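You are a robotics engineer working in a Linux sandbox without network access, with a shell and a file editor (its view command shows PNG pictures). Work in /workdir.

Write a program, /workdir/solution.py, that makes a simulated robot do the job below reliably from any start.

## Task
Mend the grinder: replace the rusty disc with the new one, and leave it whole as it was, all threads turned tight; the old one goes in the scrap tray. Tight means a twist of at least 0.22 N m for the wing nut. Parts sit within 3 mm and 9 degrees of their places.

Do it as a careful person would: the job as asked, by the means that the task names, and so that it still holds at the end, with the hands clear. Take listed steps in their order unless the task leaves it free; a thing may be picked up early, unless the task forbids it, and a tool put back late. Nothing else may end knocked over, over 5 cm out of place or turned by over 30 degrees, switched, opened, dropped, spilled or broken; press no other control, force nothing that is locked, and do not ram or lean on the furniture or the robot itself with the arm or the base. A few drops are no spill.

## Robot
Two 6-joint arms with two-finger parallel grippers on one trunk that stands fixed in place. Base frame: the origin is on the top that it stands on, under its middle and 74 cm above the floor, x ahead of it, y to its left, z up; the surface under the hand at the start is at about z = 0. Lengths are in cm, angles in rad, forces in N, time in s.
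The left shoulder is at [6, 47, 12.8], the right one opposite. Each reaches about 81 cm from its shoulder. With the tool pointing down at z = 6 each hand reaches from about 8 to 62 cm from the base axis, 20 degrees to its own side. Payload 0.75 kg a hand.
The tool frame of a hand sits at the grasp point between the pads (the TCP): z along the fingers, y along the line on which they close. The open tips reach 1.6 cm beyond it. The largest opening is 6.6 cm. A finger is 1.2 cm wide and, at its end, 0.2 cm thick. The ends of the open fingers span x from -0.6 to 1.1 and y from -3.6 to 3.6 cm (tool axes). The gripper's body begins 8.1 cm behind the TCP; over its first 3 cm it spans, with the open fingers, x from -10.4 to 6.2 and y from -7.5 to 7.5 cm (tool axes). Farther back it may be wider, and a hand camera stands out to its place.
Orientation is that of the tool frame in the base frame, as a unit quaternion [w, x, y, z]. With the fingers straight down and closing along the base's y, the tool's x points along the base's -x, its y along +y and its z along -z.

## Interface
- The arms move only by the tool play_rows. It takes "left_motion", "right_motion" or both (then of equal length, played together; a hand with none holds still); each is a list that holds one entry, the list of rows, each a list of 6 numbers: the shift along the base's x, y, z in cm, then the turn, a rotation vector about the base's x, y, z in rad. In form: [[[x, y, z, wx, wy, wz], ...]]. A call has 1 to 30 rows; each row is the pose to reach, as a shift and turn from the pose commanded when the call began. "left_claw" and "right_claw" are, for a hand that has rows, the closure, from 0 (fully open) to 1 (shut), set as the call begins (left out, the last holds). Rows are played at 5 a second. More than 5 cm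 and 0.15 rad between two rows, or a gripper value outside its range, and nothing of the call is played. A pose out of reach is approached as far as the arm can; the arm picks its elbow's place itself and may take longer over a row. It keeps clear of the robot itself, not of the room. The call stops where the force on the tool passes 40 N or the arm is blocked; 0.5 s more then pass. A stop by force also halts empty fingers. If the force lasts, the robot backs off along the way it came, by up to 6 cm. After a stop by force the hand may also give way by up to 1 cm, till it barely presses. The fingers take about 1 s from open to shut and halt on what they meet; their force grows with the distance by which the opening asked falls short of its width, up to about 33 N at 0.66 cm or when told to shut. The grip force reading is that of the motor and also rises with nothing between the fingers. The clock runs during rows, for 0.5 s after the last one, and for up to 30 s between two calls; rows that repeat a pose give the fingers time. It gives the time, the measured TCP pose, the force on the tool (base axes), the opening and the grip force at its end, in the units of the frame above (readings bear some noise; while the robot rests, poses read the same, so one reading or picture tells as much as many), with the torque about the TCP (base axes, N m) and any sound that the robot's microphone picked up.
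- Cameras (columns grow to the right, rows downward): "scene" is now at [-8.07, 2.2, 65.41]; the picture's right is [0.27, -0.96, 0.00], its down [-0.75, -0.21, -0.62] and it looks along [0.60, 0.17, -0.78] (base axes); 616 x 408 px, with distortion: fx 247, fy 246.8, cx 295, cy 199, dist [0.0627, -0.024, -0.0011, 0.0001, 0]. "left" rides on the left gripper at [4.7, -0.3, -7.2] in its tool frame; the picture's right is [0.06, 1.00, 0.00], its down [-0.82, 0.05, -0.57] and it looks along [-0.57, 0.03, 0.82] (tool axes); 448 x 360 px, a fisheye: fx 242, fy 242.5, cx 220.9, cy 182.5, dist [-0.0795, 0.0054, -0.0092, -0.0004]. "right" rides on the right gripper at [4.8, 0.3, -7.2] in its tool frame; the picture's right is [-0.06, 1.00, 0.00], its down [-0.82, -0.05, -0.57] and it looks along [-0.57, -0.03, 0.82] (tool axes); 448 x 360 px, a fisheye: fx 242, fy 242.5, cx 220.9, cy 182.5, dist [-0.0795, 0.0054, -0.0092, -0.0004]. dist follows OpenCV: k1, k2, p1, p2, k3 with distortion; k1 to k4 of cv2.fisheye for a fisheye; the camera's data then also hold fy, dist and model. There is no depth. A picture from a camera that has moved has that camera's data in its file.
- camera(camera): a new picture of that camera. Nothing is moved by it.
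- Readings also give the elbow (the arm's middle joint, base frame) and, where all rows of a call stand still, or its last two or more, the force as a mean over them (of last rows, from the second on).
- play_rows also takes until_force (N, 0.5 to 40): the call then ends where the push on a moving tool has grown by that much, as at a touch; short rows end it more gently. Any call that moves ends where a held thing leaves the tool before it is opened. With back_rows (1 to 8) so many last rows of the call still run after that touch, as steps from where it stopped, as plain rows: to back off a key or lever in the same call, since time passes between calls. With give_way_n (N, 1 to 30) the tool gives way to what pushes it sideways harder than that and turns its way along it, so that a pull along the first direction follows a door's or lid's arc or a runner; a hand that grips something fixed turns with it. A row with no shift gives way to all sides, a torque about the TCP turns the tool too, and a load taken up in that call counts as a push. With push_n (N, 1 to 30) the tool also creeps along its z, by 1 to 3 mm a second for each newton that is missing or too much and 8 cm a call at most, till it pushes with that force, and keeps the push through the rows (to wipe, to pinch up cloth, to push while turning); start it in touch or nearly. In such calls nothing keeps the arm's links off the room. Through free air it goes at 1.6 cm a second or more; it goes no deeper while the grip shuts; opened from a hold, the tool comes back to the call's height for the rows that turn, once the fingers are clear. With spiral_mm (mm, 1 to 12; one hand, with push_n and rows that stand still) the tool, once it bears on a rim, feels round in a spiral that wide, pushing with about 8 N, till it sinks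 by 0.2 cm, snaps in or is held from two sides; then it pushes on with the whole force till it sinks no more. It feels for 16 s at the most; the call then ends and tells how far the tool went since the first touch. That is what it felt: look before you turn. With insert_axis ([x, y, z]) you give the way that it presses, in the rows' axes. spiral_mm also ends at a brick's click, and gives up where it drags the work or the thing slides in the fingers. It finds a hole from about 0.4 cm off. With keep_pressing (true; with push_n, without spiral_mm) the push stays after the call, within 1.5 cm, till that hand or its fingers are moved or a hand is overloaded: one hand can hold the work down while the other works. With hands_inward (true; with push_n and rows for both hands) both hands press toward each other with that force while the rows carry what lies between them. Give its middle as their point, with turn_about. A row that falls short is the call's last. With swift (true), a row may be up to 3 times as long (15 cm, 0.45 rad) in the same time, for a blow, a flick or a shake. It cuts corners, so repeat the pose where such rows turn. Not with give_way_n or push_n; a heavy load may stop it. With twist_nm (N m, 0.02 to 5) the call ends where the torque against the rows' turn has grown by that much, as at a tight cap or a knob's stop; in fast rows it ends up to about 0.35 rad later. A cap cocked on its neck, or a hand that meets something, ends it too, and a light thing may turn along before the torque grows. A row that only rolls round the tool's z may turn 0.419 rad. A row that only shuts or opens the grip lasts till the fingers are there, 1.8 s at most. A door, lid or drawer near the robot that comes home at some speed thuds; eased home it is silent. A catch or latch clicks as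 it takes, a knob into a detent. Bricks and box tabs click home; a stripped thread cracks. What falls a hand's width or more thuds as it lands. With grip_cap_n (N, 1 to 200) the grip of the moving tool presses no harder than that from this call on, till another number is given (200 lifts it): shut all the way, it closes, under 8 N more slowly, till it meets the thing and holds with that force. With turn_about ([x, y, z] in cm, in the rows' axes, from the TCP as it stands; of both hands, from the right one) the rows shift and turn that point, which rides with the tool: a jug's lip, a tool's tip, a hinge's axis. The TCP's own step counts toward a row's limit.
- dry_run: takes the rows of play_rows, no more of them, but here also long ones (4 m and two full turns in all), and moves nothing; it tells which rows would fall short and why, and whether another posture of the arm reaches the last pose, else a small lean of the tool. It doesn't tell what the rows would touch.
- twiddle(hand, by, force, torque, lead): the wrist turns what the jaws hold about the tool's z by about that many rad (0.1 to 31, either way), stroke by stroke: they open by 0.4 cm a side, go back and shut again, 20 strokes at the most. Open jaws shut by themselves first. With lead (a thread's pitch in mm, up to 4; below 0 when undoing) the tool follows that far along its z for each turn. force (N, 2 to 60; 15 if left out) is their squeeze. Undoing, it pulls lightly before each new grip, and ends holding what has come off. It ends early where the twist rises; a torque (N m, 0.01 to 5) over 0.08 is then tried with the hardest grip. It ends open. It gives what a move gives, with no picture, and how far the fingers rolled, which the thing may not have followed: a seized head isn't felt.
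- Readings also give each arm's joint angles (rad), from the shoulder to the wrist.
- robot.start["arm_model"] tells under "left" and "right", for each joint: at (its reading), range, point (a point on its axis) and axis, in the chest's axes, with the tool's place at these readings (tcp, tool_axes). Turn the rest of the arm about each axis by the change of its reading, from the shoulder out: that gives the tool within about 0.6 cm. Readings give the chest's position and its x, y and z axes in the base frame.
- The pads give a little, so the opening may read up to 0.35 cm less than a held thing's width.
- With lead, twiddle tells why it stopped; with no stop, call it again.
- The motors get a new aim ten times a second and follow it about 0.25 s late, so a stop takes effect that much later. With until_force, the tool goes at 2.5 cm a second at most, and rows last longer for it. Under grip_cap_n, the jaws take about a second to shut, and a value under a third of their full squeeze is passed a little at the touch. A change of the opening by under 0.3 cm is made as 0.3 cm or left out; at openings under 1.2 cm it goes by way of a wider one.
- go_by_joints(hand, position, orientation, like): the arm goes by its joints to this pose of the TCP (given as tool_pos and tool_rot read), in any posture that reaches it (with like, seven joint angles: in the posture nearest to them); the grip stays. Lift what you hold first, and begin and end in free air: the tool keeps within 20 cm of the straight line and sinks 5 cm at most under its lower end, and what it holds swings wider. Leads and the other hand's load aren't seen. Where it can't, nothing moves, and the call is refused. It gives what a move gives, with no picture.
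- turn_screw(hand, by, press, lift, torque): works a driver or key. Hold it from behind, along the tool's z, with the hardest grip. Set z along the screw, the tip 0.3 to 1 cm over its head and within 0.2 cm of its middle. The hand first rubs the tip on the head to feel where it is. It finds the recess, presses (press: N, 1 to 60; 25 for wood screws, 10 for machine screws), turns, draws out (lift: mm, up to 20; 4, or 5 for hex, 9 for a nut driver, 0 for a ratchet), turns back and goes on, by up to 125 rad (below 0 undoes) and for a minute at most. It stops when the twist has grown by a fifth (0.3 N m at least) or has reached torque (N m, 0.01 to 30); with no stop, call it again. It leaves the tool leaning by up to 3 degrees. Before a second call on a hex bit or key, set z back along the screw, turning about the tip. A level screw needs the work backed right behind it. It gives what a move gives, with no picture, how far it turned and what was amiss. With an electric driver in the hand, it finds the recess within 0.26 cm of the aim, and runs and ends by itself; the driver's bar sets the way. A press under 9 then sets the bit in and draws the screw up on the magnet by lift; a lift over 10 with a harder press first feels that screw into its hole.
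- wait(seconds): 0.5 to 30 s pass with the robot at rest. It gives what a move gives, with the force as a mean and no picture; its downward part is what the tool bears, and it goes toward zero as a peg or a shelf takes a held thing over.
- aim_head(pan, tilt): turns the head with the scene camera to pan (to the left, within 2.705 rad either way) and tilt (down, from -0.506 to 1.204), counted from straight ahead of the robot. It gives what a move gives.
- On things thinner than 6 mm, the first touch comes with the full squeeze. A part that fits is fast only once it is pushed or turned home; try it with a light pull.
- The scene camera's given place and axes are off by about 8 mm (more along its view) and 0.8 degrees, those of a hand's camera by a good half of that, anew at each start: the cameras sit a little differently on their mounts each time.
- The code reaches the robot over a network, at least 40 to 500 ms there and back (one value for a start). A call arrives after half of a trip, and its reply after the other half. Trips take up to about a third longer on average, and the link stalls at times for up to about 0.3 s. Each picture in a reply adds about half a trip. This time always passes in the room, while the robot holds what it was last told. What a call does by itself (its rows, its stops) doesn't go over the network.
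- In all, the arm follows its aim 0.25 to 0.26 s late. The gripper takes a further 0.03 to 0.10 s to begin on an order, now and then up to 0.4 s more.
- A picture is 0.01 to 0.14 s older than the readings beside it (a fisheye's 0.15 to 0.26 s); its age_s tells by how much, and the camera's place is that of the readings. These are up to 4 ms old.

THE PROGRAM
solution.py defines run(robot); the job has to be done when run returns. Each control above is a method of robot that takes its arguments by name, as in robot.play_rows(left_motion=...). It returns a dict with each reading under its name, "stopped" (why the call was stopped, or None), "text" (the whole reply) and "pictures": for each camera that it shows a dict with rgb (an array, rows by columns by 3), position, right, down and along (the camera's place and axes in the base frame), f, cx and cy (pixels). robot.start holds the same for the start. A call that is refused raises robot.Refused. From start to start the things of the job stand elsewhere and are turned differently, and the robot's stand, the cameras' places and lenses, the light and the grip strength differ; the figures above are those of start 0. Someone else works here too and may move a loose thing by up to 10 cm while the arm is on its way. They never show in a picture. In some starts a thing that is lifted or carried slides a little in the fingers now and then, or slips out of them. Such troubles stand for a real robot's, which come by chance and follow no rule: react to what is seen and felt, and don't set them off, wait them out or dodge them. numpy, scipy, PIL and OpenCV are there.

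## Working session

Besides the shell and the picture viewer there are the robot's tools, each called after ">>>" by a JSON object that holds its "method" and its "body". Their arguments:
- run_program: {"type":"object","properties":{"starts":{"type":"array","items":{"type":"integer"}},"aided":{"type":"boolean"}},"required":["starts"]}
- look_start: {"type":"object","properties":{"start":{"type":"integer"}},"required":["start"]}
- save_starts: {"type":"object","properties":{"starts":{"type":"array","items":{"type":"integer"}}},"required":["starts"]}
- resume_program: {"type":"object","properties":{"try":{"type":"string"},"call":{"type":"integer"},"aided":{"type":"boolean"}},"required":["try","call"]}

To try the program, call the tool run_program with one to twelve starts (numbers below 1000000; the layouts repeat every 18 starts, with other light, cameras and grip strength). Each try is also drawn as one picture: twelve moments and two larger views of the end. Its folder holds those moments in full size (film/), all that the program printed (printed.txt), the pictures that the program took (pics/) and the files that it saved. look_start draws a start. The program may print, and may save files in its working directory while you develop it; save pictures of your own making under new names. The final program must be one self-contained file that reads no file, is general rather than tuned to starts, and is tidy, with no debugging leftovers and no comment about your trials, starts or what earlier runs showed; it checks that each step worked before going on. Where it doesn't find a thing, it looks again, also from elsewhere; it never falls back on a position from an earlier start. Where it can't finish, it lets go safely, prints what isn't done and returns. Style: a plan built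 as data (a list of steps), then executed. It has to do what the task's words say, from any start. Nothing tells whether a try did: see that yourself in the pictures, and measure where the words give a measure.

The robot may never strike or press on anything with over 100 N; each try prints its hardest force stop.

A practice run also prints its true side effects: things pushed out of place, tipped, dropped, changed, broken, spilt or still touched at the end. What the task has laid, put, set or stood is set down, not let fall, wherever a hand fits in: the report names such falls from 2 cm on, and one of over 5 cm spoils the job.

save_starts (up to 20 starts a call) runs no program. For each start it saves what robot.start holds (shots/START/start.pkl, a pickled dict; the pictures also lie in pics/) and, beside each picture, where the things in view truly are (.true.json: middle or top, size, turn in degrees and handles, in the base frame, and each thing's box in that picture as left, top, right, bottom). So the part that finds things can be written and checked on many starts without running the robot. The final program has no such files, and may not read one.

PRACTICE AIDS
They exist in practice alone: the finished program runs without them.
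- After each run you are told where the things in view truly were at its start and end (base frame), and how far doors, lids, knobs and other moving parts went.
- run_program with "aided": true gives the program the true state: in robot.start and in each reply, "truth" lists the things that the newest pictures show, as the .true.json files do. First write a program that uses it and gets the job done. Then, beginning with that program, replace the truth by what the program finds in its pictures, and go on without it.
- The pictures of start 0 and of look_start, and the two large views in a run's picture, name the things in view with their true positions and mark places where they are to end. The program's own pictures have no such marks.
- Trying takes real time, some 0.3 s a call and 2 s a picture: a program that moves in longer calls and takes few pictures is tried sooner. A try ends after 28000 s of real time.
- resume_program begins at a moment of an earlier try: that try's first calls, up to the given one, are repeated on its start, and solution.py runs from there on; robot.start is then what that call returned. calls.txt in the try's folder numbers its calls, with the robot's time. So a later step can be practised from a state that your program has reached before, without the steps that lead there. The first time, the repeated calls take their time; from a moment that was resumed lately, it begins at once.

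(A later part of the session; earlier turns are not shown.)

>>> {"method": "run_program", "body": {"starts": [85,86,87,88,89,90,91,92,93,94,95,96]}}

```text
start 85: the program ran to its end; ended at 1048 s after 527 calls; force stops 0; side effects: none; picture: runs/056_start85/film.png
truly, at the start (base frame, cm): new disc middle [20.4, -18.3, 1.0], turned 154.0 degrees; brass collar middle [22.8, 1.0, 14.7], turned -90.0 degrees; red yoke middle [22.8, 1.0, 16.8], turned -90.0 degrees; wing nut middle [22.8, 7.2, 17.3], turned -90.0 degrees; wing nut middle [22.8, -5.2, 17.3], turned -90.0 degrees; rusty disc middle [22.8, 1.0, 13.2], turned -90.0 degrees; mill scrap top [25.6, 31.2, 0.4], turned -104.0 degrees; masa grinder middle [20.0, 1.0, 8.6], turned -90.0 degrees; spares board middle [34.2, -20.4, 0.5], turned -67.0 degrees; scrap tray middle [25.6, 31.2, 1.1], turned -104.0 degrees; masa grinder leaflet middle [53.0, 37.6, 13.3], turned -105.0 degrees
truly, at the end (base frame, cm): new disc middle [22.8, 1.0, 13.2], turned -90.0 degrees; brass collar middle [22.8, 0.9, 14.7], turned -85.0 degrees; red yoke middle [22.8, 0.9, 16.8], turned -90.0 degrees; wing nut middle [22.8, 7.2, 17.3], turned 69.0 degrees; wing nut middle [22.8, -5.2, 17.3], turned -166.0 degrees; rusty disc middle [25.8, 31.4, 1.4], turned 0.0 degrees; mill scrap top [25.6, 31.2, 0.4], turned -104.0 degrees; scrap tray middle [25.6, 31.2, 1.1], turned -104.0 degrees; spares board middle [34.2, -20.4, 0.5], turned -67.0 degrees; masa grinder leaflet middle [53.0, 37.6, 13.3], turned -105.0 degrees; masa grinder middle [20.0, 1.0, 8.6], turned -90.0 degrees; pink t-shirt middle [58.6, -37.6, 3.3], its own corners (two of the hem, then the upper outer ends) [[49.3, -39.8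, 0.6], [57.9, -41.7, 0.2], [66.4, -44.7, 0.2], [54.7, -28.3, 0.1]], the middle of its top edge [67.5, -34.1, 1.5], 22% lying open
screw_on left nut: the left nut is no longer where it was
The left nut is tight at 0.33 N m.
The right nut is tight at 0.35 N m.
The grinder is mended.

start 86: the program ran to its end; ended at 1074 s after 512 calls; force stops 0; side effects: none; picture: runs/056_start86/film.png
truly, at the start (base frame, cm): new disc middle [23.6, -18.7, 1.9], turned 42.0 degrees; brass collar middle [22.8, 1.0, 14.7], turned -90.0 degrees; red yoke middle [22.8, 1.0, 16.8], turned -90.0 degrees; wing nut middle [22.8, 7.2, 17.3], turned -90.0 degrees; wing nut middle [22.8, -5.2, 17.3], turned -90.0 degrees; rusty disc middle [22.8, 1.0, 13.2], turned -90.0 degrees; mill scrap top [28.5, 34.0, 0.4], turned -114.0 degrees; masa grinder middle [20.0, 1.0, 8.6], turned -90.0 degrees; spares board middle [30.1, -20.2, 0.5], turned -80.0 degrees; scrap tray middle [28.5, 34.0, 1.1], turned -114.0 degrees; masa grinder leaflet middle [55.8, 38.8, 13.3], turned -94.0 degrees
truly, at the end (base frame, cm): new disc middle [22.8, 1.0, 13.2], turned 90.0 degrees; brass collar middle [22.8, 1.0, 14.7], turned -90.0 degrees; red yoke middle [22.9, 0.9, 16.8], turned -90.0 degrees; wing nut middle [22.8, 7.2, 17.3], turned 62.0 degrees; wing nut middle [22.8, -5.2, 17.3], turned -162.0 degrees; rusty disc middle [28.5, 34.1, 1.4], turned 1.0 degrees; mill scrap top [28.5, 34.0, 0.4], turned -114.0 degrees; scrap tray middle [28.5, 34.0, 1.1], turned -114.0 degrees; spares board middle [30.1, -20.2, 0.5], turned -80.0 degrees; masa grinder leaflet middle [55.8, 38.8, 13.3], turned -94.0 degrees; masa grinder middle [20.0, 1.0, 8.6], turned -90.0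 degrees; pink t-shirt middle [58.6, -37.6, 3.3], its own corners (two of the hem, then the upper outer ends) [[49.3, -39.8, 0.6], [57.9, -41.7, 0.2], [66.4, -44.7, 0.2], [54.7, -28.3, 0.1]], the middle of its top edge [67.5, -34.1, 1.5], 22% lying open
The left nut is tight at 0.36 N m.
The right nut is tight at 0.40 N m.
The grinder is mended.

start 87: the program ran to its end; ended at 1100 s after 554 calls; force stops 0; side effects: none; picture: runs/056_start87/film.png
truly, at the start (base frame, cm): new disc middle [28.3, -18.9, 1.9], turned -30.0 degrees; brass collar middle [22.8, 1.0, 14.7], turned -90.0 degrees; red yoke middle [22.8, 1.0, 16.8], turned -90.0 degrees; wing nut middle [22.8, 7.2, 17.3], turned -90.0 degrees; wing nut middle [22.8, -5.2, 17.3], turned -90.0 degrees; rusty disc middle [22.8, 1.0, 13.2], turned -90.0 degrees; mill scrap top [26.7, 28.7, 0.4], turned -83.0 degrees; masa grinder middle [20.0, 1.0, 8.6], turned -90.0 degrees; spares board middle [30.6, -24.4, 0.5], turned -66.0 degrees; scrap tray middle [26.7, 28.7, 1.1], turned -83.0 degrees; masa grinder leaflet middle [53.3, 39.2, 13.3], turned -75.0 degrees
truly, at the end (base frame, cm): new disc middle [22.8, 0.9, 13.2], turned 90.0 degrees; brass collar middle [22.8, 1.0, 14.7], turned -91.0 degrees; red yoke middle [22.8, 0.9, 16.8], turned -90.0 degrees; wing nut middle [22.9, 7.2, 17.3], turned 39.0 degrees; wing nut middle [22.8, -5.2, 17.3], turned -163.0 degrees; rusty disc middle [26.9, 28.7, 1.4], turned 1.0 degrees; mill scrap top [26.7, 28.7, 0.4], turned -83.0 degrees; scrap tray middle [26.7, 28.7, 1.1], turned -83.0 degrees; spares board middle [30.6, -24.4, 0.5], turned -66.0 degrees; masa grinder leaflet middle [53.3, 39.2, 13.3], turned -75.0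 degrees; masa grinder middle [20.0, 1.0, 8.6], turned -90.0 degrees; pink t-shirt middle [58.6, -37.6, 3.3], its own corners (two of the hem, then the upper outer ends) [[49.3, -39.8, 0.6], [57.9, -41.7, 0.2], [66.4, -44.7, 0.2], [54.7, -28.3, 0.1]], the middle of its top edge [67.5, -34.1, 1.5], 22% lying open
screw_on left nut: the left nut did not take the thread
The left nut is tight at 0.39 N m.
The right nut is tight at 0.41 N m.
The grinder is mended.

start 88: the program ran to its end; ended at 1067 s after 532 calls; force stops 0; side effects: none; picture: runs/056_start88/film.png
truly, at the start (base frame, cm): new disc middle [24.3, -32.2, 1.7], turned -19.0 degrees; brass collar middle [22.8, 1.0, 14.7], turned -90.0 degrees; red yoke middle [22.8, 1.0, 16.8], turned -90.0 degrees; wing nut middle [22.8, 7.2, 17.3], turned -90.0 degrees; wing nut middle [22.8, -5.2, 17.3], turned -90.0 degrees; rusty disc middle [22.8, 1.0, 13.2], turned -90.0 degrees; mill scrap top [26.4, 20.0, 0.4], turned -93.0 degrees; masa grinder middle [20.0, 1.0, 8.6], turned -90.0 degrees; spares board middle [31.0, -26.4, 0.5], turned -78.0 degrees; scrap tray middle [26.4, 20.0, 1.1], turned -93.0 degrees; pink t-shirt middle [58.6, -37.6, 3.3], its own corners (two of the hem, then the upper outer ends) [[49.3, -39.8, 0.6], [57.9, -41.7, 0.2], [66.4, -44.7, 0.2], [54.7, -28.3, 0.1]], the middle of its top edge [67.5, -34.1, 1.5], 22% lying open
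truly, at the end (base frame, cm): new disc middle [22.8, 1.0, 13.2], turned 91.0 degrees; brass collar middle [22.9, 1.1, 14.7], turned -88.0 degrees; red yoke middle [22.8, 0.9, 16.8], turned -90.0 degrees; wing nut middle [22.8, 7.2, 17.3], turned 64.0 degrees; wing nut middle [22.8, -5.2, 17.3], turned -165.0 degrees; rusty disc middle [26.5, 20.2, 1.4], turned 0.0 degrees; mill scrap top [26.4, 20.0, 0.4], turned -93.0 degrees; spares board middle [31.0, -26.4, 0.5], turned -78.0 degrees; scrap tray middle [26.4, 20.0, 1.1], turned -93.0 degrees; masa grinder leaflet middle [54.6, 38.7, 13.3], turned -92.0 degrees; masa grinder middle [20.0, 1.0, 8.6], turned -90.0 degrees; pink t-shirt middle [58.6, -37.6, 3.3], its own corners (two of the hem, then the upper outer ends) [[49.3, -39.8, 0.6], [57.9, -41.7, 0.2], [66.4, -44.7, 0.2], [54.7, -28.3, 0.1]], the middle of its top edge [67.5, -34.1, 1.5], 22% lying open
The left nut is tight at 0.33 N m.
The right nut is tight at 0.41 N m.
The grinder is mended.

start 89: the program ran to its end; ended at 1024 s after 529 calls; force stops 0; side effects: none; picture: runs/056_start89/film.png
truly, at the start (base frame, cm): new disc middle [34.2, -18.8, 1.9], turned -10.0 degrees; brass collar middle [22.8, 1.0, 14.7], turned -90.0 degrees; red yoke middle [22.8, 1.0, 16.8], turned -90.0 degrees; wing nut middle [22.8, 7.2, 17.3], turned -90.0 degrees; wing nut middle [22.8, -5.2, 17.3], turned -90.0 degrees; rusty disc middle [22.8, 1.0, 13.2], turned -90.0 degrees; mill scrap top [29.4, 31.6, 0.4], turned -108.0 degrees; masa grinder middle [20.0, 1.0, 8.6], turned -90.0 degrees; spares board middle [30.5, -20.4, 0.5], turned -59.0 degrees; scrap tray middle [29.4, 31.6, 1.1], turned -108.0 degrees
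truly, at the end (base frame, cm): new disc middle [22.9, 0.9, 13.2], turned 90.0 degrees; brass collar middle [22.8, 0.8, 14.7], turned -91.0 degrees; red yoke middle [22.8, 0.8, 16.8], turned -91.0 degrees; wing nut middle [23.0, 7.1, 17.3], turned 69.0 degrees; wing nut middle [22.8, -5.3, 17.3], turned -163.0 degrees; rusty disc middle [29.3, 31.7, 1.4], turned 0.0 degrees; mill scrap top [29.4, 31.6, 0.4], turned -108.0 degrees; scrap tray middle [29.4, 31.6, 1.1], turned -108.0 degrees; spares board middle [30.5, -20.4, 0.5], turned -59.0 degrees; masa grinder leaflet middle [55.2, 40.7, 13.3], turned -92.0 degrees; masa grinder middle [20.1, 0.9, 8.6], turned -91.0 degrees; pink t-shirt middle [58.6, -37.6, 3.3], its own corners (two of the hem, then the upper outer ends) [[49.3, -39.8, 0.6], [57.9, -41.7, 0.2], [66.4, -44.7, 0.2], [54.7, -28.3, 0.1]], the middle of its top edge [67.5, -34.1, 1.5], 22% lying open
The left nut is tight at 0.37 N m.
The right nut is tight at 0.40 N m.
The grinder is mended.

start 90: the program ran to its end; ended at 1075 s after 544 calls; force stops 0; side effects: none; picture: runs/056_start90/film.png
truly, at the start (base frame, cm): new disc middle [23.4, -28.4, 1.9], turned 97.0 degrees; brass collar middle [22.8, 1.0, 14.7], turned -90.0 degrees; red yoke middle [22.8, 1.0, 16.8], turned -90.0 degrees; wing nut middle [22.8, 7.2, 17.3], turned -90.0 degrees; wing nut middle [22.8, -5.2, 17.3], turned -90.0 degrees; rusty disc middle [22.8, 1.0, 13.2], turned -90.0 degrees; mill scrap top [28.2, 25.4, 0.4], turned -57.0 degrees; masa grinder middle [20.0, 1.0, 8.6], turned -90.0 degrees; scrap tray middle [28.2, 25.4, 1.1], turned -57.0 degrees; spares board middle [28.9, -25.1, 0.5], turned -88.0 degrees; masa grinder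 leaflet middle [56.8, 38.2, 13.3], turned -83.0 degrees
truly, at the end (base frame, cm): new disc middle [22.8, 1.0, 13.2], turned -179.0 degrees; brass collar middle [22.8, 1.1, 14.7], turned -90.0 degrees; red yoke middle [22.8, 0.9, 16.8], turned -90.0 degrees; wing nut middle [22.8, 7.2, 17.3], turned 67.0 degrees; wing nut middle [22.8, -5.2, 17.3], turned -161.0 degrees; rusty disc middle [28.0, 25.7, 1.4], turned 1.0 degrees; mill scrap top [28.2, 25.4, 0.4], turned -57.0 degrees; scrap tray middle [28.2, 25.4, 1.1], turned -57.0 degrees; spares board middle [28.9, -25.1, 0.5], turned -88.0 degrees; masa grinder leaflet middle [56.8, 38.2, 13.3], turned -83.0 degrees; masa grinder middle [20.0, 1.0, 8.6], turned -90.0 degrees; pink t-shirt middle [58.6, -37.6, 3.3], its own corners (two of the hem, then the upper outer ends) [[49.3, -39.8, 0.6], [57.9, -41.7, 0.2], [66.4, -44.7, 0.2], [54.7, -28.3, 0.1]], the middle of its top edge [67.5, -34.1, 1.5], 22% lying open
screw_on left nut: the left nut did not take the thread
The left nut is tight at 0.35 N m.
The right nut is tight at 0.33 N m.
The grinder is mended.

start 91: the program ran to its end; ended at 1395 s after 572 calls; force stops 0; side effects: none; picture: runs/056_start91/film.png
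truly, at the start (base frame, cm): new disc middle [21.1, -21.4, 1.7], turned -79.0 degrees; brass collar middle [22.8, 1.0, 14.7], turned -90.0 degrees; red yoke middle [22.8, 1.0, 16.8], turned -90.0 degrees; wing nut middle [22.8, 7.2, 17.3], turned -90.0 degrees; wing nut middle [22.8, -5.2, 17.3], turned -90.0 degrees; rusty disc middle [22.8, 1.0, 13.2], turned -90.0 degrees; mill scrap top [33.5, 27.0, 0.4], turned -77.0 degrees; masa grinder middle [20.0, 1.0, 8.6], turned -90.0 degrees; scrap tray middle [33.5, 27.0, 1.1], turned -77.0 degrees; spares board middle [29.0, -27.9, 0.5], turned -83.0 degrees
truly, at the end (base frame, cm): new disc middle [22.8, 1.0, 13.2], turned 1.0 degrees; brass collar middle [22.8, 0.9, 14.7], turned -83.0 degrees; red yoke middle [22.8, 1.0, 16.8], turned -90.0 degrees; wing nut middle [22.8, 7.2, 17.3], turned 60.0 degrees; wing nut middle [22.8, -5.2, 17.3], turned -160.0 degrees; rusty disc middle [33.6, 27.2, 1.4], turned 0.0 degrees; mill scrap top [33.5, 27.0, 0.4], turned -77.0 degrees; spares board middle [29.0, -27.9, 0.5], turned -83.0 degrees; scrap tray middle [33.5, 27.0, 1.1], turned -77.0 degrees; masa grinder leaflet middle [56.9, 39.7, 13.3], turned -97.0 degrees; masa grinder middle [20.0, 1.0, 8.6], turned -90.0 degrees; pink t-shirt middle [58.6, -37.6, 3.3], its own corners (two of the hem, then the upper outer ends) [[49.3, -39.8, 0.6], [57.9, -41.7, 0.2], [66.4, -44.7, 0.2], [54.7, -28.3, 0.1]], the middle of its top edge [67.5, -34.1, 1.5], 22% lying open
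lay_aside red yoke: the left arm was stopped: stopped in row 5 (left hand): the held thing left the tool; the commanded pose is now the measured one
fit red yoke: the red yoke has shifted in the jaws
The left nut is tight at 0.40 N m.
The right nut is tight at 0.38 N m.
The grinder is mended.

start 92: the program ran to its end; ended at 1136 s after 532 calls; force stops 0; side effects: none; picture: runs/056_start92/film.png
truly, at the start (base frame, cm): new disc middle [28.3, -20.7, 1.9], turned 169.0 degrees; brass collar middle [22.8, 1.0, 14.7], turned -90.0 degrees; red yoke middle [22.8, 1.0, 16.8], turned -90.0 degrees; wing nut middle [22.8, 7.2, 17.3], turned -90.0 degrees; wing nut middle [22.8, -5.2, 17.3], turned -90.0 degrees; rusty disc middle [22.8, 1.0, 13.2], turned -90.0 degrees; mill scrap top [36.0, 30.2, 0.4], turned -55.0 degrees; masa grinder middle [20.0, 1.0, 8.6], turned -90.0 degrees; spares board middle [34.8, -21.2, 0.5], turned -104.0 degrees; scrap tray middle [36.0, 30.2, 1.1], turned -55.0 degrees
truly, at the end (base frame, cm): new disc middle [22.8, 1.0, 13.2], turned -89.0 degrees; brass collar middle [22.9, 1.0, 14.7], turned -90.0 degrees; red yoke middle [22.8, 1.0, 16.8], turned -90.0 degrees; wing nut middle [22.8, 7.2, 17.3], turned 63.0 degrees; wing nut middle [22.9, -5.2, 17.3], turned -162.0 degrees; rusty disc middle [35.7, 30.3, 1.4], turned -1.0 degrees; mill scrap top [36.0, 30.2, 0.4], turned -55.0 degrees; scrap tray middle [36.0, 30.2, 1.1], turned -55.0 degrees; spares board middle [34.8, -21.2, 0.5], turned -104.0 degrees; masa grinder middle [20.0, 1.0, 8.6], turned -90.0 degrees; masa grinder leaflet middle [59.6, 41.3, 13.3], turned -90.0 degrees; pink t-shirt middle [58.6, -37.6, 3.3], its own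 corners (two of the hem, then the upper outer ends) [[49.3, -39.8, 0.6], [57.9, -41.7, 0.2], [66.4, -44.7, 0.2], [54.7, -28.3, 0.1]], the middle of its top edge [67.5, -34.1, 1.5], 22% lying open
The left nut is tight at 0.37 N m.
The right nut is tight at 0.33 N m.
The grinder is mended.

start 93: the program ran to its end; ended at 1193 s after 543 calls; force stops 0; side effects: none; picture: runs/056_start93/film.png
truly, at the start (base frame, cm): new disc middle [18.9, -29.7, 1.7], turned -59.0 degrees; brass collar middle [22.8, 1.0, 14.7], turned -90.0 degrees; red yoke middle [22.8, 1.0, 16.8], turned -90.0 degrees; wing nut middle [22.8, 7.2, 17.3], turned -90.0 degrees; wing nut middle [22.8, -5.2, 17.3], turned -90.0 degrees; rusty disc middle [22.8, 1.0, 13.2], turned -90.0 degrees; mill scrap top [26.4, 34.2, 0.4], turned -123.0 degrees; masa grinder middle [20.0, 1.0, 8.6], turned -90.0 degrees; spares board middle [27.0, -26.5, 0.5], turned -89.0 degrees; scrap tray middle [26.4, 34.2, 1.1], turned -123.0 degrees; masa grinder leaflet middle [56.4, 38.5, 13.3], turned -93.0 degrees
truly, at the end (base frame, cm): new disc middle [22.8, 1.0, 13.2], turned 0.0 degrees; brass collar middle [22.8, 1.0, 14.7], turned -89.0 degrees; red yoke middle [22.8, 0.9, 16.8], turned -90.0 degrees; wing nut middle [22.8, 7.2, 17.3], turned 69.0 degrees; wing nut middle [22.8, -5.2, 17.3], turned -159.0 degrees; rusty disc middle [26.4, 34.4, 1.4], turned 0.0 degrees; mill scrap top [26.4, 34.2, 0.4], turned -123.0 degrees; scrap tray middle [26.4, 34.2, 1.1], turned -123.0 degrees; spares board middle [27.0, -26.5, 0.5], turned -89.0 degrees; masa grinder leaflet middle [56.4, 38.5, 13.3], turned -93.0 degrees; masa grinder middle [20.0, 1.0, 8.6], turned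 -90.0 degrees; pink t-shirt middle [58.6, -37.6, 3.3], its own corners (two of the hem, then the upper outer ends) [[49.3, -39.8, 0.6], [57.9, -41.7, 0.2], [66.4, -44.7, 0.2], [54.7, -28.3, 0.1]], the middle of its top edge [67.5, -34.1, 1.5], 22% lying open
screw_on left nut: the left nut did not take the thread
The left nut is tight at 0.33 N m.
The right nut is tight at 0.35 N m.
The grinder is mended.

start 94: the program ran to its end; ended at 1117 s after 528 calls; force stops 0; side effects: none; picture: runs/056_start94/film.png
truly, at the start (base frame, cm): new disc middle [35.2, -21.0, 1.7], turned 50.0 degrees; brass collar middle [22.8, 1.0, 14.7], turned -90.0 degrees; red yoke middle [22.8, 1.0, 16.8], turned -90.0 degrees; wing nut middle [22.8, 7.2, 17.3], turned -90.0 degrees; wing nut middle [22.8, -5.2, 17.3], turned -90.0 degrees; rusty disc middle [22.8, 1.0, 13.2], turned -90.0 degrees; mill scrap top [24.5, 24.3, 0.4], turned -104.0 degrees; masa grinder middle [20.0, 1.0, 8.6], turned -90.0 degrees; scrap tray middle [24.5, 24.3, 1.1], turned -104.0 degrees; spares board middle [31.5, -28.1, 0.5], turned -98.0 degrees; masa grinder leaflet middle [53.9, 37.3, 13.3], turned -102.0 degrees
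truly, at the end (base frame, cm): new disc middle [22.8, 1.0, 13.2], turned -180.0 degrees; brass collar middle [22.9, 1.1, 14.7], turned -89.0 degrees; red yoke middle [22.8, 1.0, 16.8], turned -90.0 degrees; wing nut middle [22.8, 7.2, 17.3], turned 63.0 degrees; wing nut middle [22.8, -5.2, 17.3], turned -164.0 degrees; rusty disc middle [24.5, 24.6, 1.4], turned -1.0 degrees; mill scrap top [24.5, 24.3, 0.4], turned -104.0 degrees; scrap tray middle [24.5, 24.3, 1.1], turned -104.0 degrees; spares board middle [31.5, -28.1, 0.5], turned -98.0 degrees; masa grinder leaflet middle [53.9, 37.3, 13.3], turned -102.0 degrees; masa grinder middle [20.0, 1.0, 8.6], turned -90.0 degrees; pink t-shirt middle [58.6, -37.6, 3.3], its own corners (two of the hem, then the upper outer ends) [[49.3, -39.8, 0.6], [57.9, -41.7, 0.2], [66.4, -44.7, 0.2], [54.7, -28.3, 0.1]], the middle of its top edge [67.5, -34.1, 1.5], 22% lying open
The left nut is tight at 0.34 N m.
The right nut is tight at 0.37 N m.
The grinder is mended.

start 95: the program ran to its end; ended at 1111 s after 509 calls; force stops 0; side effects: none; picture: runs/056_start95/film.png
truly, at the start (base frame, cm): new disc middle [22.7, -28.0, 1.9], turned 30.0 degrees; brass collar middle [22.8, 1.0, 14.7], turned -90.0 degrees; red yoke middle [22.8, 1.0, 16.8], turned -90.0 degrees; wing nut middle [22.8, 7.2, 17.3], turned -90.0 degrees; wing nut middle [22.8, -5.2, 17.3], turned -90.0 degrees; rusty disc middle [22.8, 1.0, 13.2], turned -90.0 degrees; mill scrap top [27.9, 32.6, 0.4], turned -95.0 degrees; masa grinder middle [20.0, 1.0, 8.6], turned -90.0 degrees; scrap tray middle [27.9, 32.6, 1.1], turned -95.0 degrees; spares board middle [29.6, -26.2, 0.5], turned -92.0 degrees; masa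 grinder leaflet middle [60.1, 38.9, 13.3], turned -89.0 degrees
truly, at the end (base frame, cm): new disc middle [22.8, 1.0, 13.2], turned 90.0 degrees; brass collar middle [22.8, 1.0, 14.7], turned -90.0 degrees; red yoke middle [22.8, 0.9, 16.8], turned -90.0 degrees; wing nut middle [22.8, 7.2, 17.3], turned 68.0 degrees; wing nut middle [22.8, -5.2, 17.3], turned -162.0 degrees; rusty disc middle [27.8, 32.7, 1.4], turned 1.0 degrees; mill scrap top [27.9, 32.6, 0.4], turned -95.0 degrees; scrap tray middle [27.9, 32.6, 1.1], turned -95.0 degrees; spares board middle [29.6, -26.2, 0.5], turned -92.0 degrees; masa grinder middle [20.0, 1.0, 8.6], turned -90.0 degrees; masa grinder leaflet middle [60.1, 38.9, 13.3], turned -89.0 degrees; pink t-shirt middle [58.6, -37.6, 3.3], its own corners (two of the hem, then the upper outer ends) [[49.3, -39.8, 0.6], [57.9, -41.7, 0.2], [66.4, -44.7, 0.2], [54.7, -28.3, 0.1]], the middle of its top edge [67.5, -34.1, 1.5], 22% lying open
The left nut is tight at 0.35 N m.
The right nut is tight at 0.39 N m.
The grinder is mended.

start 96: the program ran to its end; ended at 1087 s after 518 calls; force stops 0; side effects: none; picture: runs/056_start96/film.png
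truly, at the start (base frame, cm): new disc middle [21.1, -28.4, 1.8], turned 31.0 degrees; brass collar middle [22.8, 1.0, 14.7], turned -90.0 degrees; red yoke middle [22.8, 1.0, 16.8], turned -90.0 degrees; wing nut middle [22.8, 7.2, 17.3], turned -90.0 degrees; wing nut middle [22.8, -5.2, 17.3], turned -90.0 degrees; rusty disc middle [22.8, 1.0, 13.2], turned -90.0 degrees; mill scrap top [25.9, 25.3, 0.4], turned -101.0 degrees; masa grinder middle [20.0, 1.0, 8.6], turned -90.0 degrees; spares board middle [27.0, -20.9, 0.5], turned -81.0 degrees; scrap tray middle [25.9, 25.3, 1.1], turned -101.0 degrees
truly, at the end (base frame, cm): new disc middle [22.8, 0.9, 13.2], turned 90.0 degrees; brass collar middle [22.8, 1.0, 14.7], turned -91.0 degrees; red yoke middle [22.9, 0.9, 16.8], turned -90.0 degrees; wing nut middle [22.8, 7.2, 17.3], turned 60.0 degrees; wing nut middle [22.8, -5.2, 17.3], turned -160.0 degrees; rusty disc middle [25.9, 25.3, 1.4], turned 0.0 degrees; mill scrap top [25.9, 25.3, 0.4], turned -101.0 degrees; scrap tray middle [25.9, 25.3, 1.1], turned -101.0 degrees; spares board middle [27.0, -20.9, 0.5], turned -81.0 degrees; masa grinder leaflet middle [57.1, 39.6, 13.3], turned -92.0 degrees; masa grinder middle [20.0, 1.0, 8.6], turned -90.0 degrees; pink t-shirt middle [58.6, -37.6, 3.3], its own corners (two of the hem, then the upper outer ends) [[49.3, -39.8, 0.6], [57.9, -41.7, 0.2], [66.4, -44.7, 0.2], [54.7, -28.3, 0.1]], the middle of its top edge [67.5, -34.1, 1.5], 22% lying open
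The left nut is tight at 0.35 N m.
The right nut is tight at 0.37 N m.
The grinder is mended.
```

View /workdir/runs/056_start91/film.png

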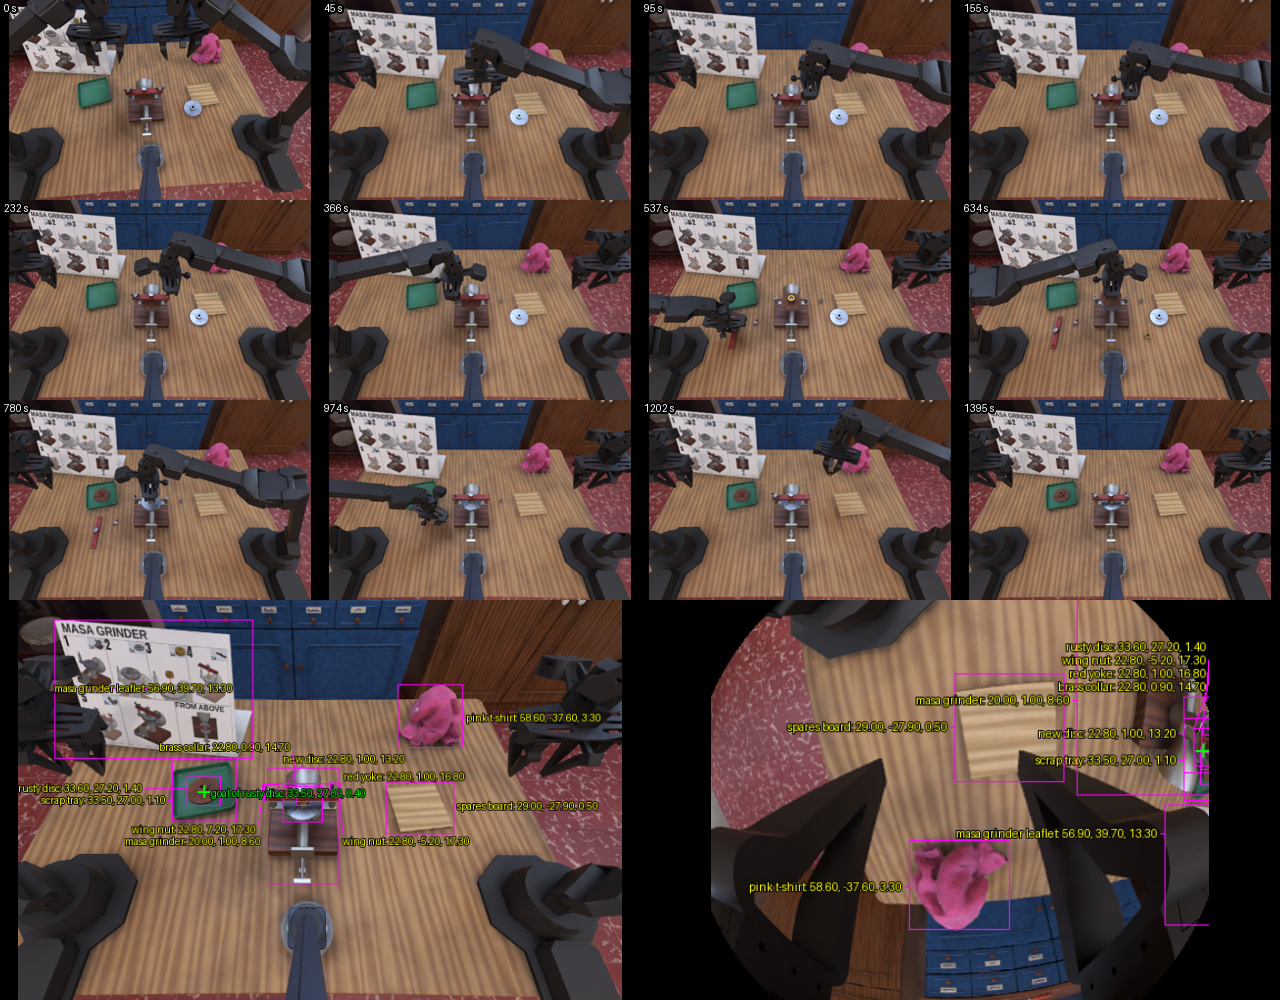

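```bash
cd /workdir && ls runs/056_start87/film | tail -4 && python3 - <<'E'
from PIL import Image, ImageDraw
W,H=400,265
sheet=Image.new('RGB',(W*4,H*3))
for i,s in enumerate(range(85,97)):
    im=Image.open(f'runs/056_start{s}/film.png').convert('RGB')
    c=im.crop((960,400,1280,600)).crop((60,30,260,163)).resize((W,H),Image.LANCZOS)
    ImageDraw.Draw(c).text((4,4),str(s),fill='yellow')
    sheet.paste(c,(W*(i%4),H*(i//4)))
sheet.save('view/ends.png')
E
```

```text
08_665s.png
09_821s.png
10_963s.png
11_1100s.png
```

View /workdir/view/ends.png

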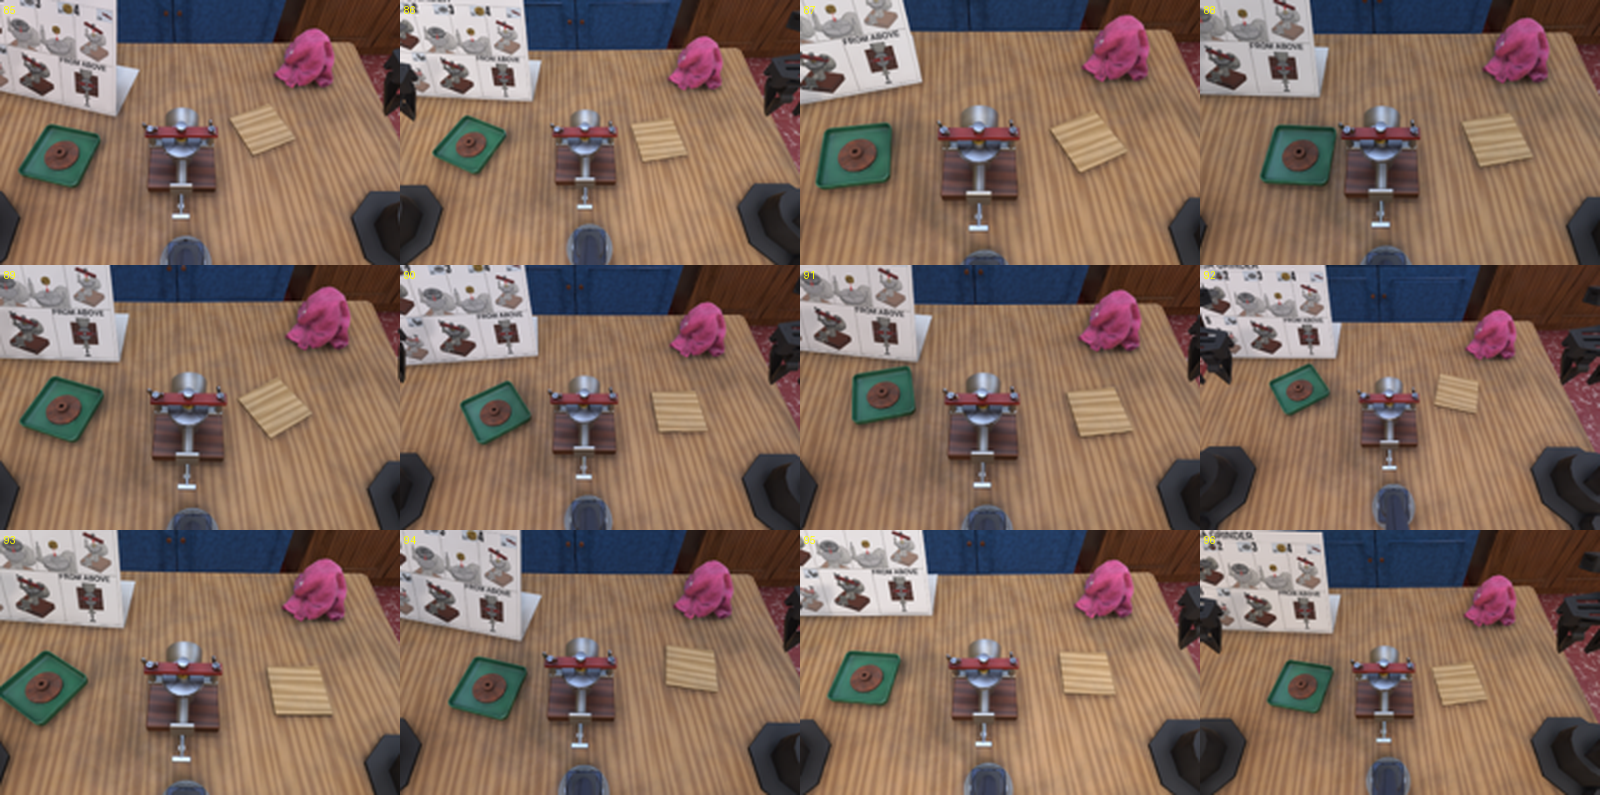

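```bash
cd /workdir && cmp solution.py keep/v6d.py && echo same; sed -n 1,30p solution.py; grep -n "#" solution.py | grep -v "^[0-9]*:# ---" | cut -c1-150; grep -n "open(\|pickle\|truth\|sleep\|import " solution.py
```

```text
same
import contextlib
import itertools
import math
import re

import cv2
import numpy as np
from scipy.spatial.transform import Rotation

PI = math.pi
X, Y, Z = np.eye(3)


# ---------------------------------------------------------------- rigid motions (cm, rad)

def rot(vector):
    return Rotation.from_rotvec(vector).as_matrix()


def rotvec(R):
    return Rotation.from_matrix(R).as_rotvec()


def pose(p=(0, 0, 0), R=np.eye(3)):
    T = np.eye(4)
    T[:3, :3], T[:3, 3] = R, p
    return T


def spin(angle):
242:TIP = 1.6                       # the fingertips lie this far beyond the TCP
243:STUD_Y, STUD_TOP = 6.2, 17.2    # in the grinder's frame: z up its shaft, y along the yoke, x to the hopper
286:EDGE = 0.035                    # brightness step that counts as half an edge
287:GOOD = 0.4                      # share of its outline by which a shape counts as found
470:# Lower and upper bounds of log(red / green), log(blue / green) and log(brightness), less those of the table.
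536:EVENLY = (1, 1, 0.7, 4, 4, 4)       # how much each shift and turn counts toward a miss
623:    SAG = np.array([[5.3e-4, -2.1e-4], [0, 2.6e-4]])        # shoulder and elbow, in rad for each cm of their levers
625:    LEAST_BEND = 0.2                                        # a straighter wrist is singular
898:CRUISE = 23                     # height of the TCP at which hand and load clear the grinder
899:CLUTTER = 3.2                   # height of the things that lie about on the table
987:HOVER = 8                       # distance from which the hand looks at a thing
989:TIGHT = 0.33                    # N m, well over the 0.22 that are asked for, since the reading holds some friction
990:WRIST = 2.85                    # how far the wrist is wound either way
991:LAG = 0.35                      # how far a nut turns in the jaws till its wings bear on the fingers
995:FULL_LEANS = 0.7, -0.88             # how far the hand can lean over the table, toward its motor and toward its camera
996:LEDGES = 3.07, 12.6, 14.6, 16.3     # heights at which a dropped part may come to lie on the grinder
998:PAD = np.array([0.3, 0, TIP - 0.5])     # the point of the tool with which it pinches
1027:        self.place, self.visited = None, []                 # visited: where it was looked for since it was last held
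1077:        self.width = self.span = width                      # span: the width by which it is now held
1081:        self.rest = THREAD if self.threaded else 0.0        # how high over its seat it rests unscrewed
1082:        self.rise = 0.0                                     # how high over its seat it now is on the thread
1083:        self.arm = self.seen = None                         # the arm that holds it, and its pose before that camera
1085:        self.tried = []                                     # the grips tried since it was last held
1209:    # ------------------------------------------------------------ getting about
1245:    # ------------------------------------------------------------ looking
1396:    # ------------------------------------------------------------ taking
1537:    # ------------------------------------------------------------ putting down
1624:    # ------------------------------------------------------------ putting back
1729:    # ------------------------------------------------------------ after a mishap
1:import contextlib
2:import itertools
3:import math
4:import re
6:import cv2
7:import numpy as np
8:from scipy.spatial.transform import Rotation
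```

```bash
cd /workdir && cmp solution.py keep/v6d.py && echo identical && python3 -m py_compile solution.py && echo compiles && wc -l solution.py && grep -nE "open\(|np\.load|imread|pickle|imwrite|truth" solution.py | head
```

```text
identical
compiles
1795 solution.py
```

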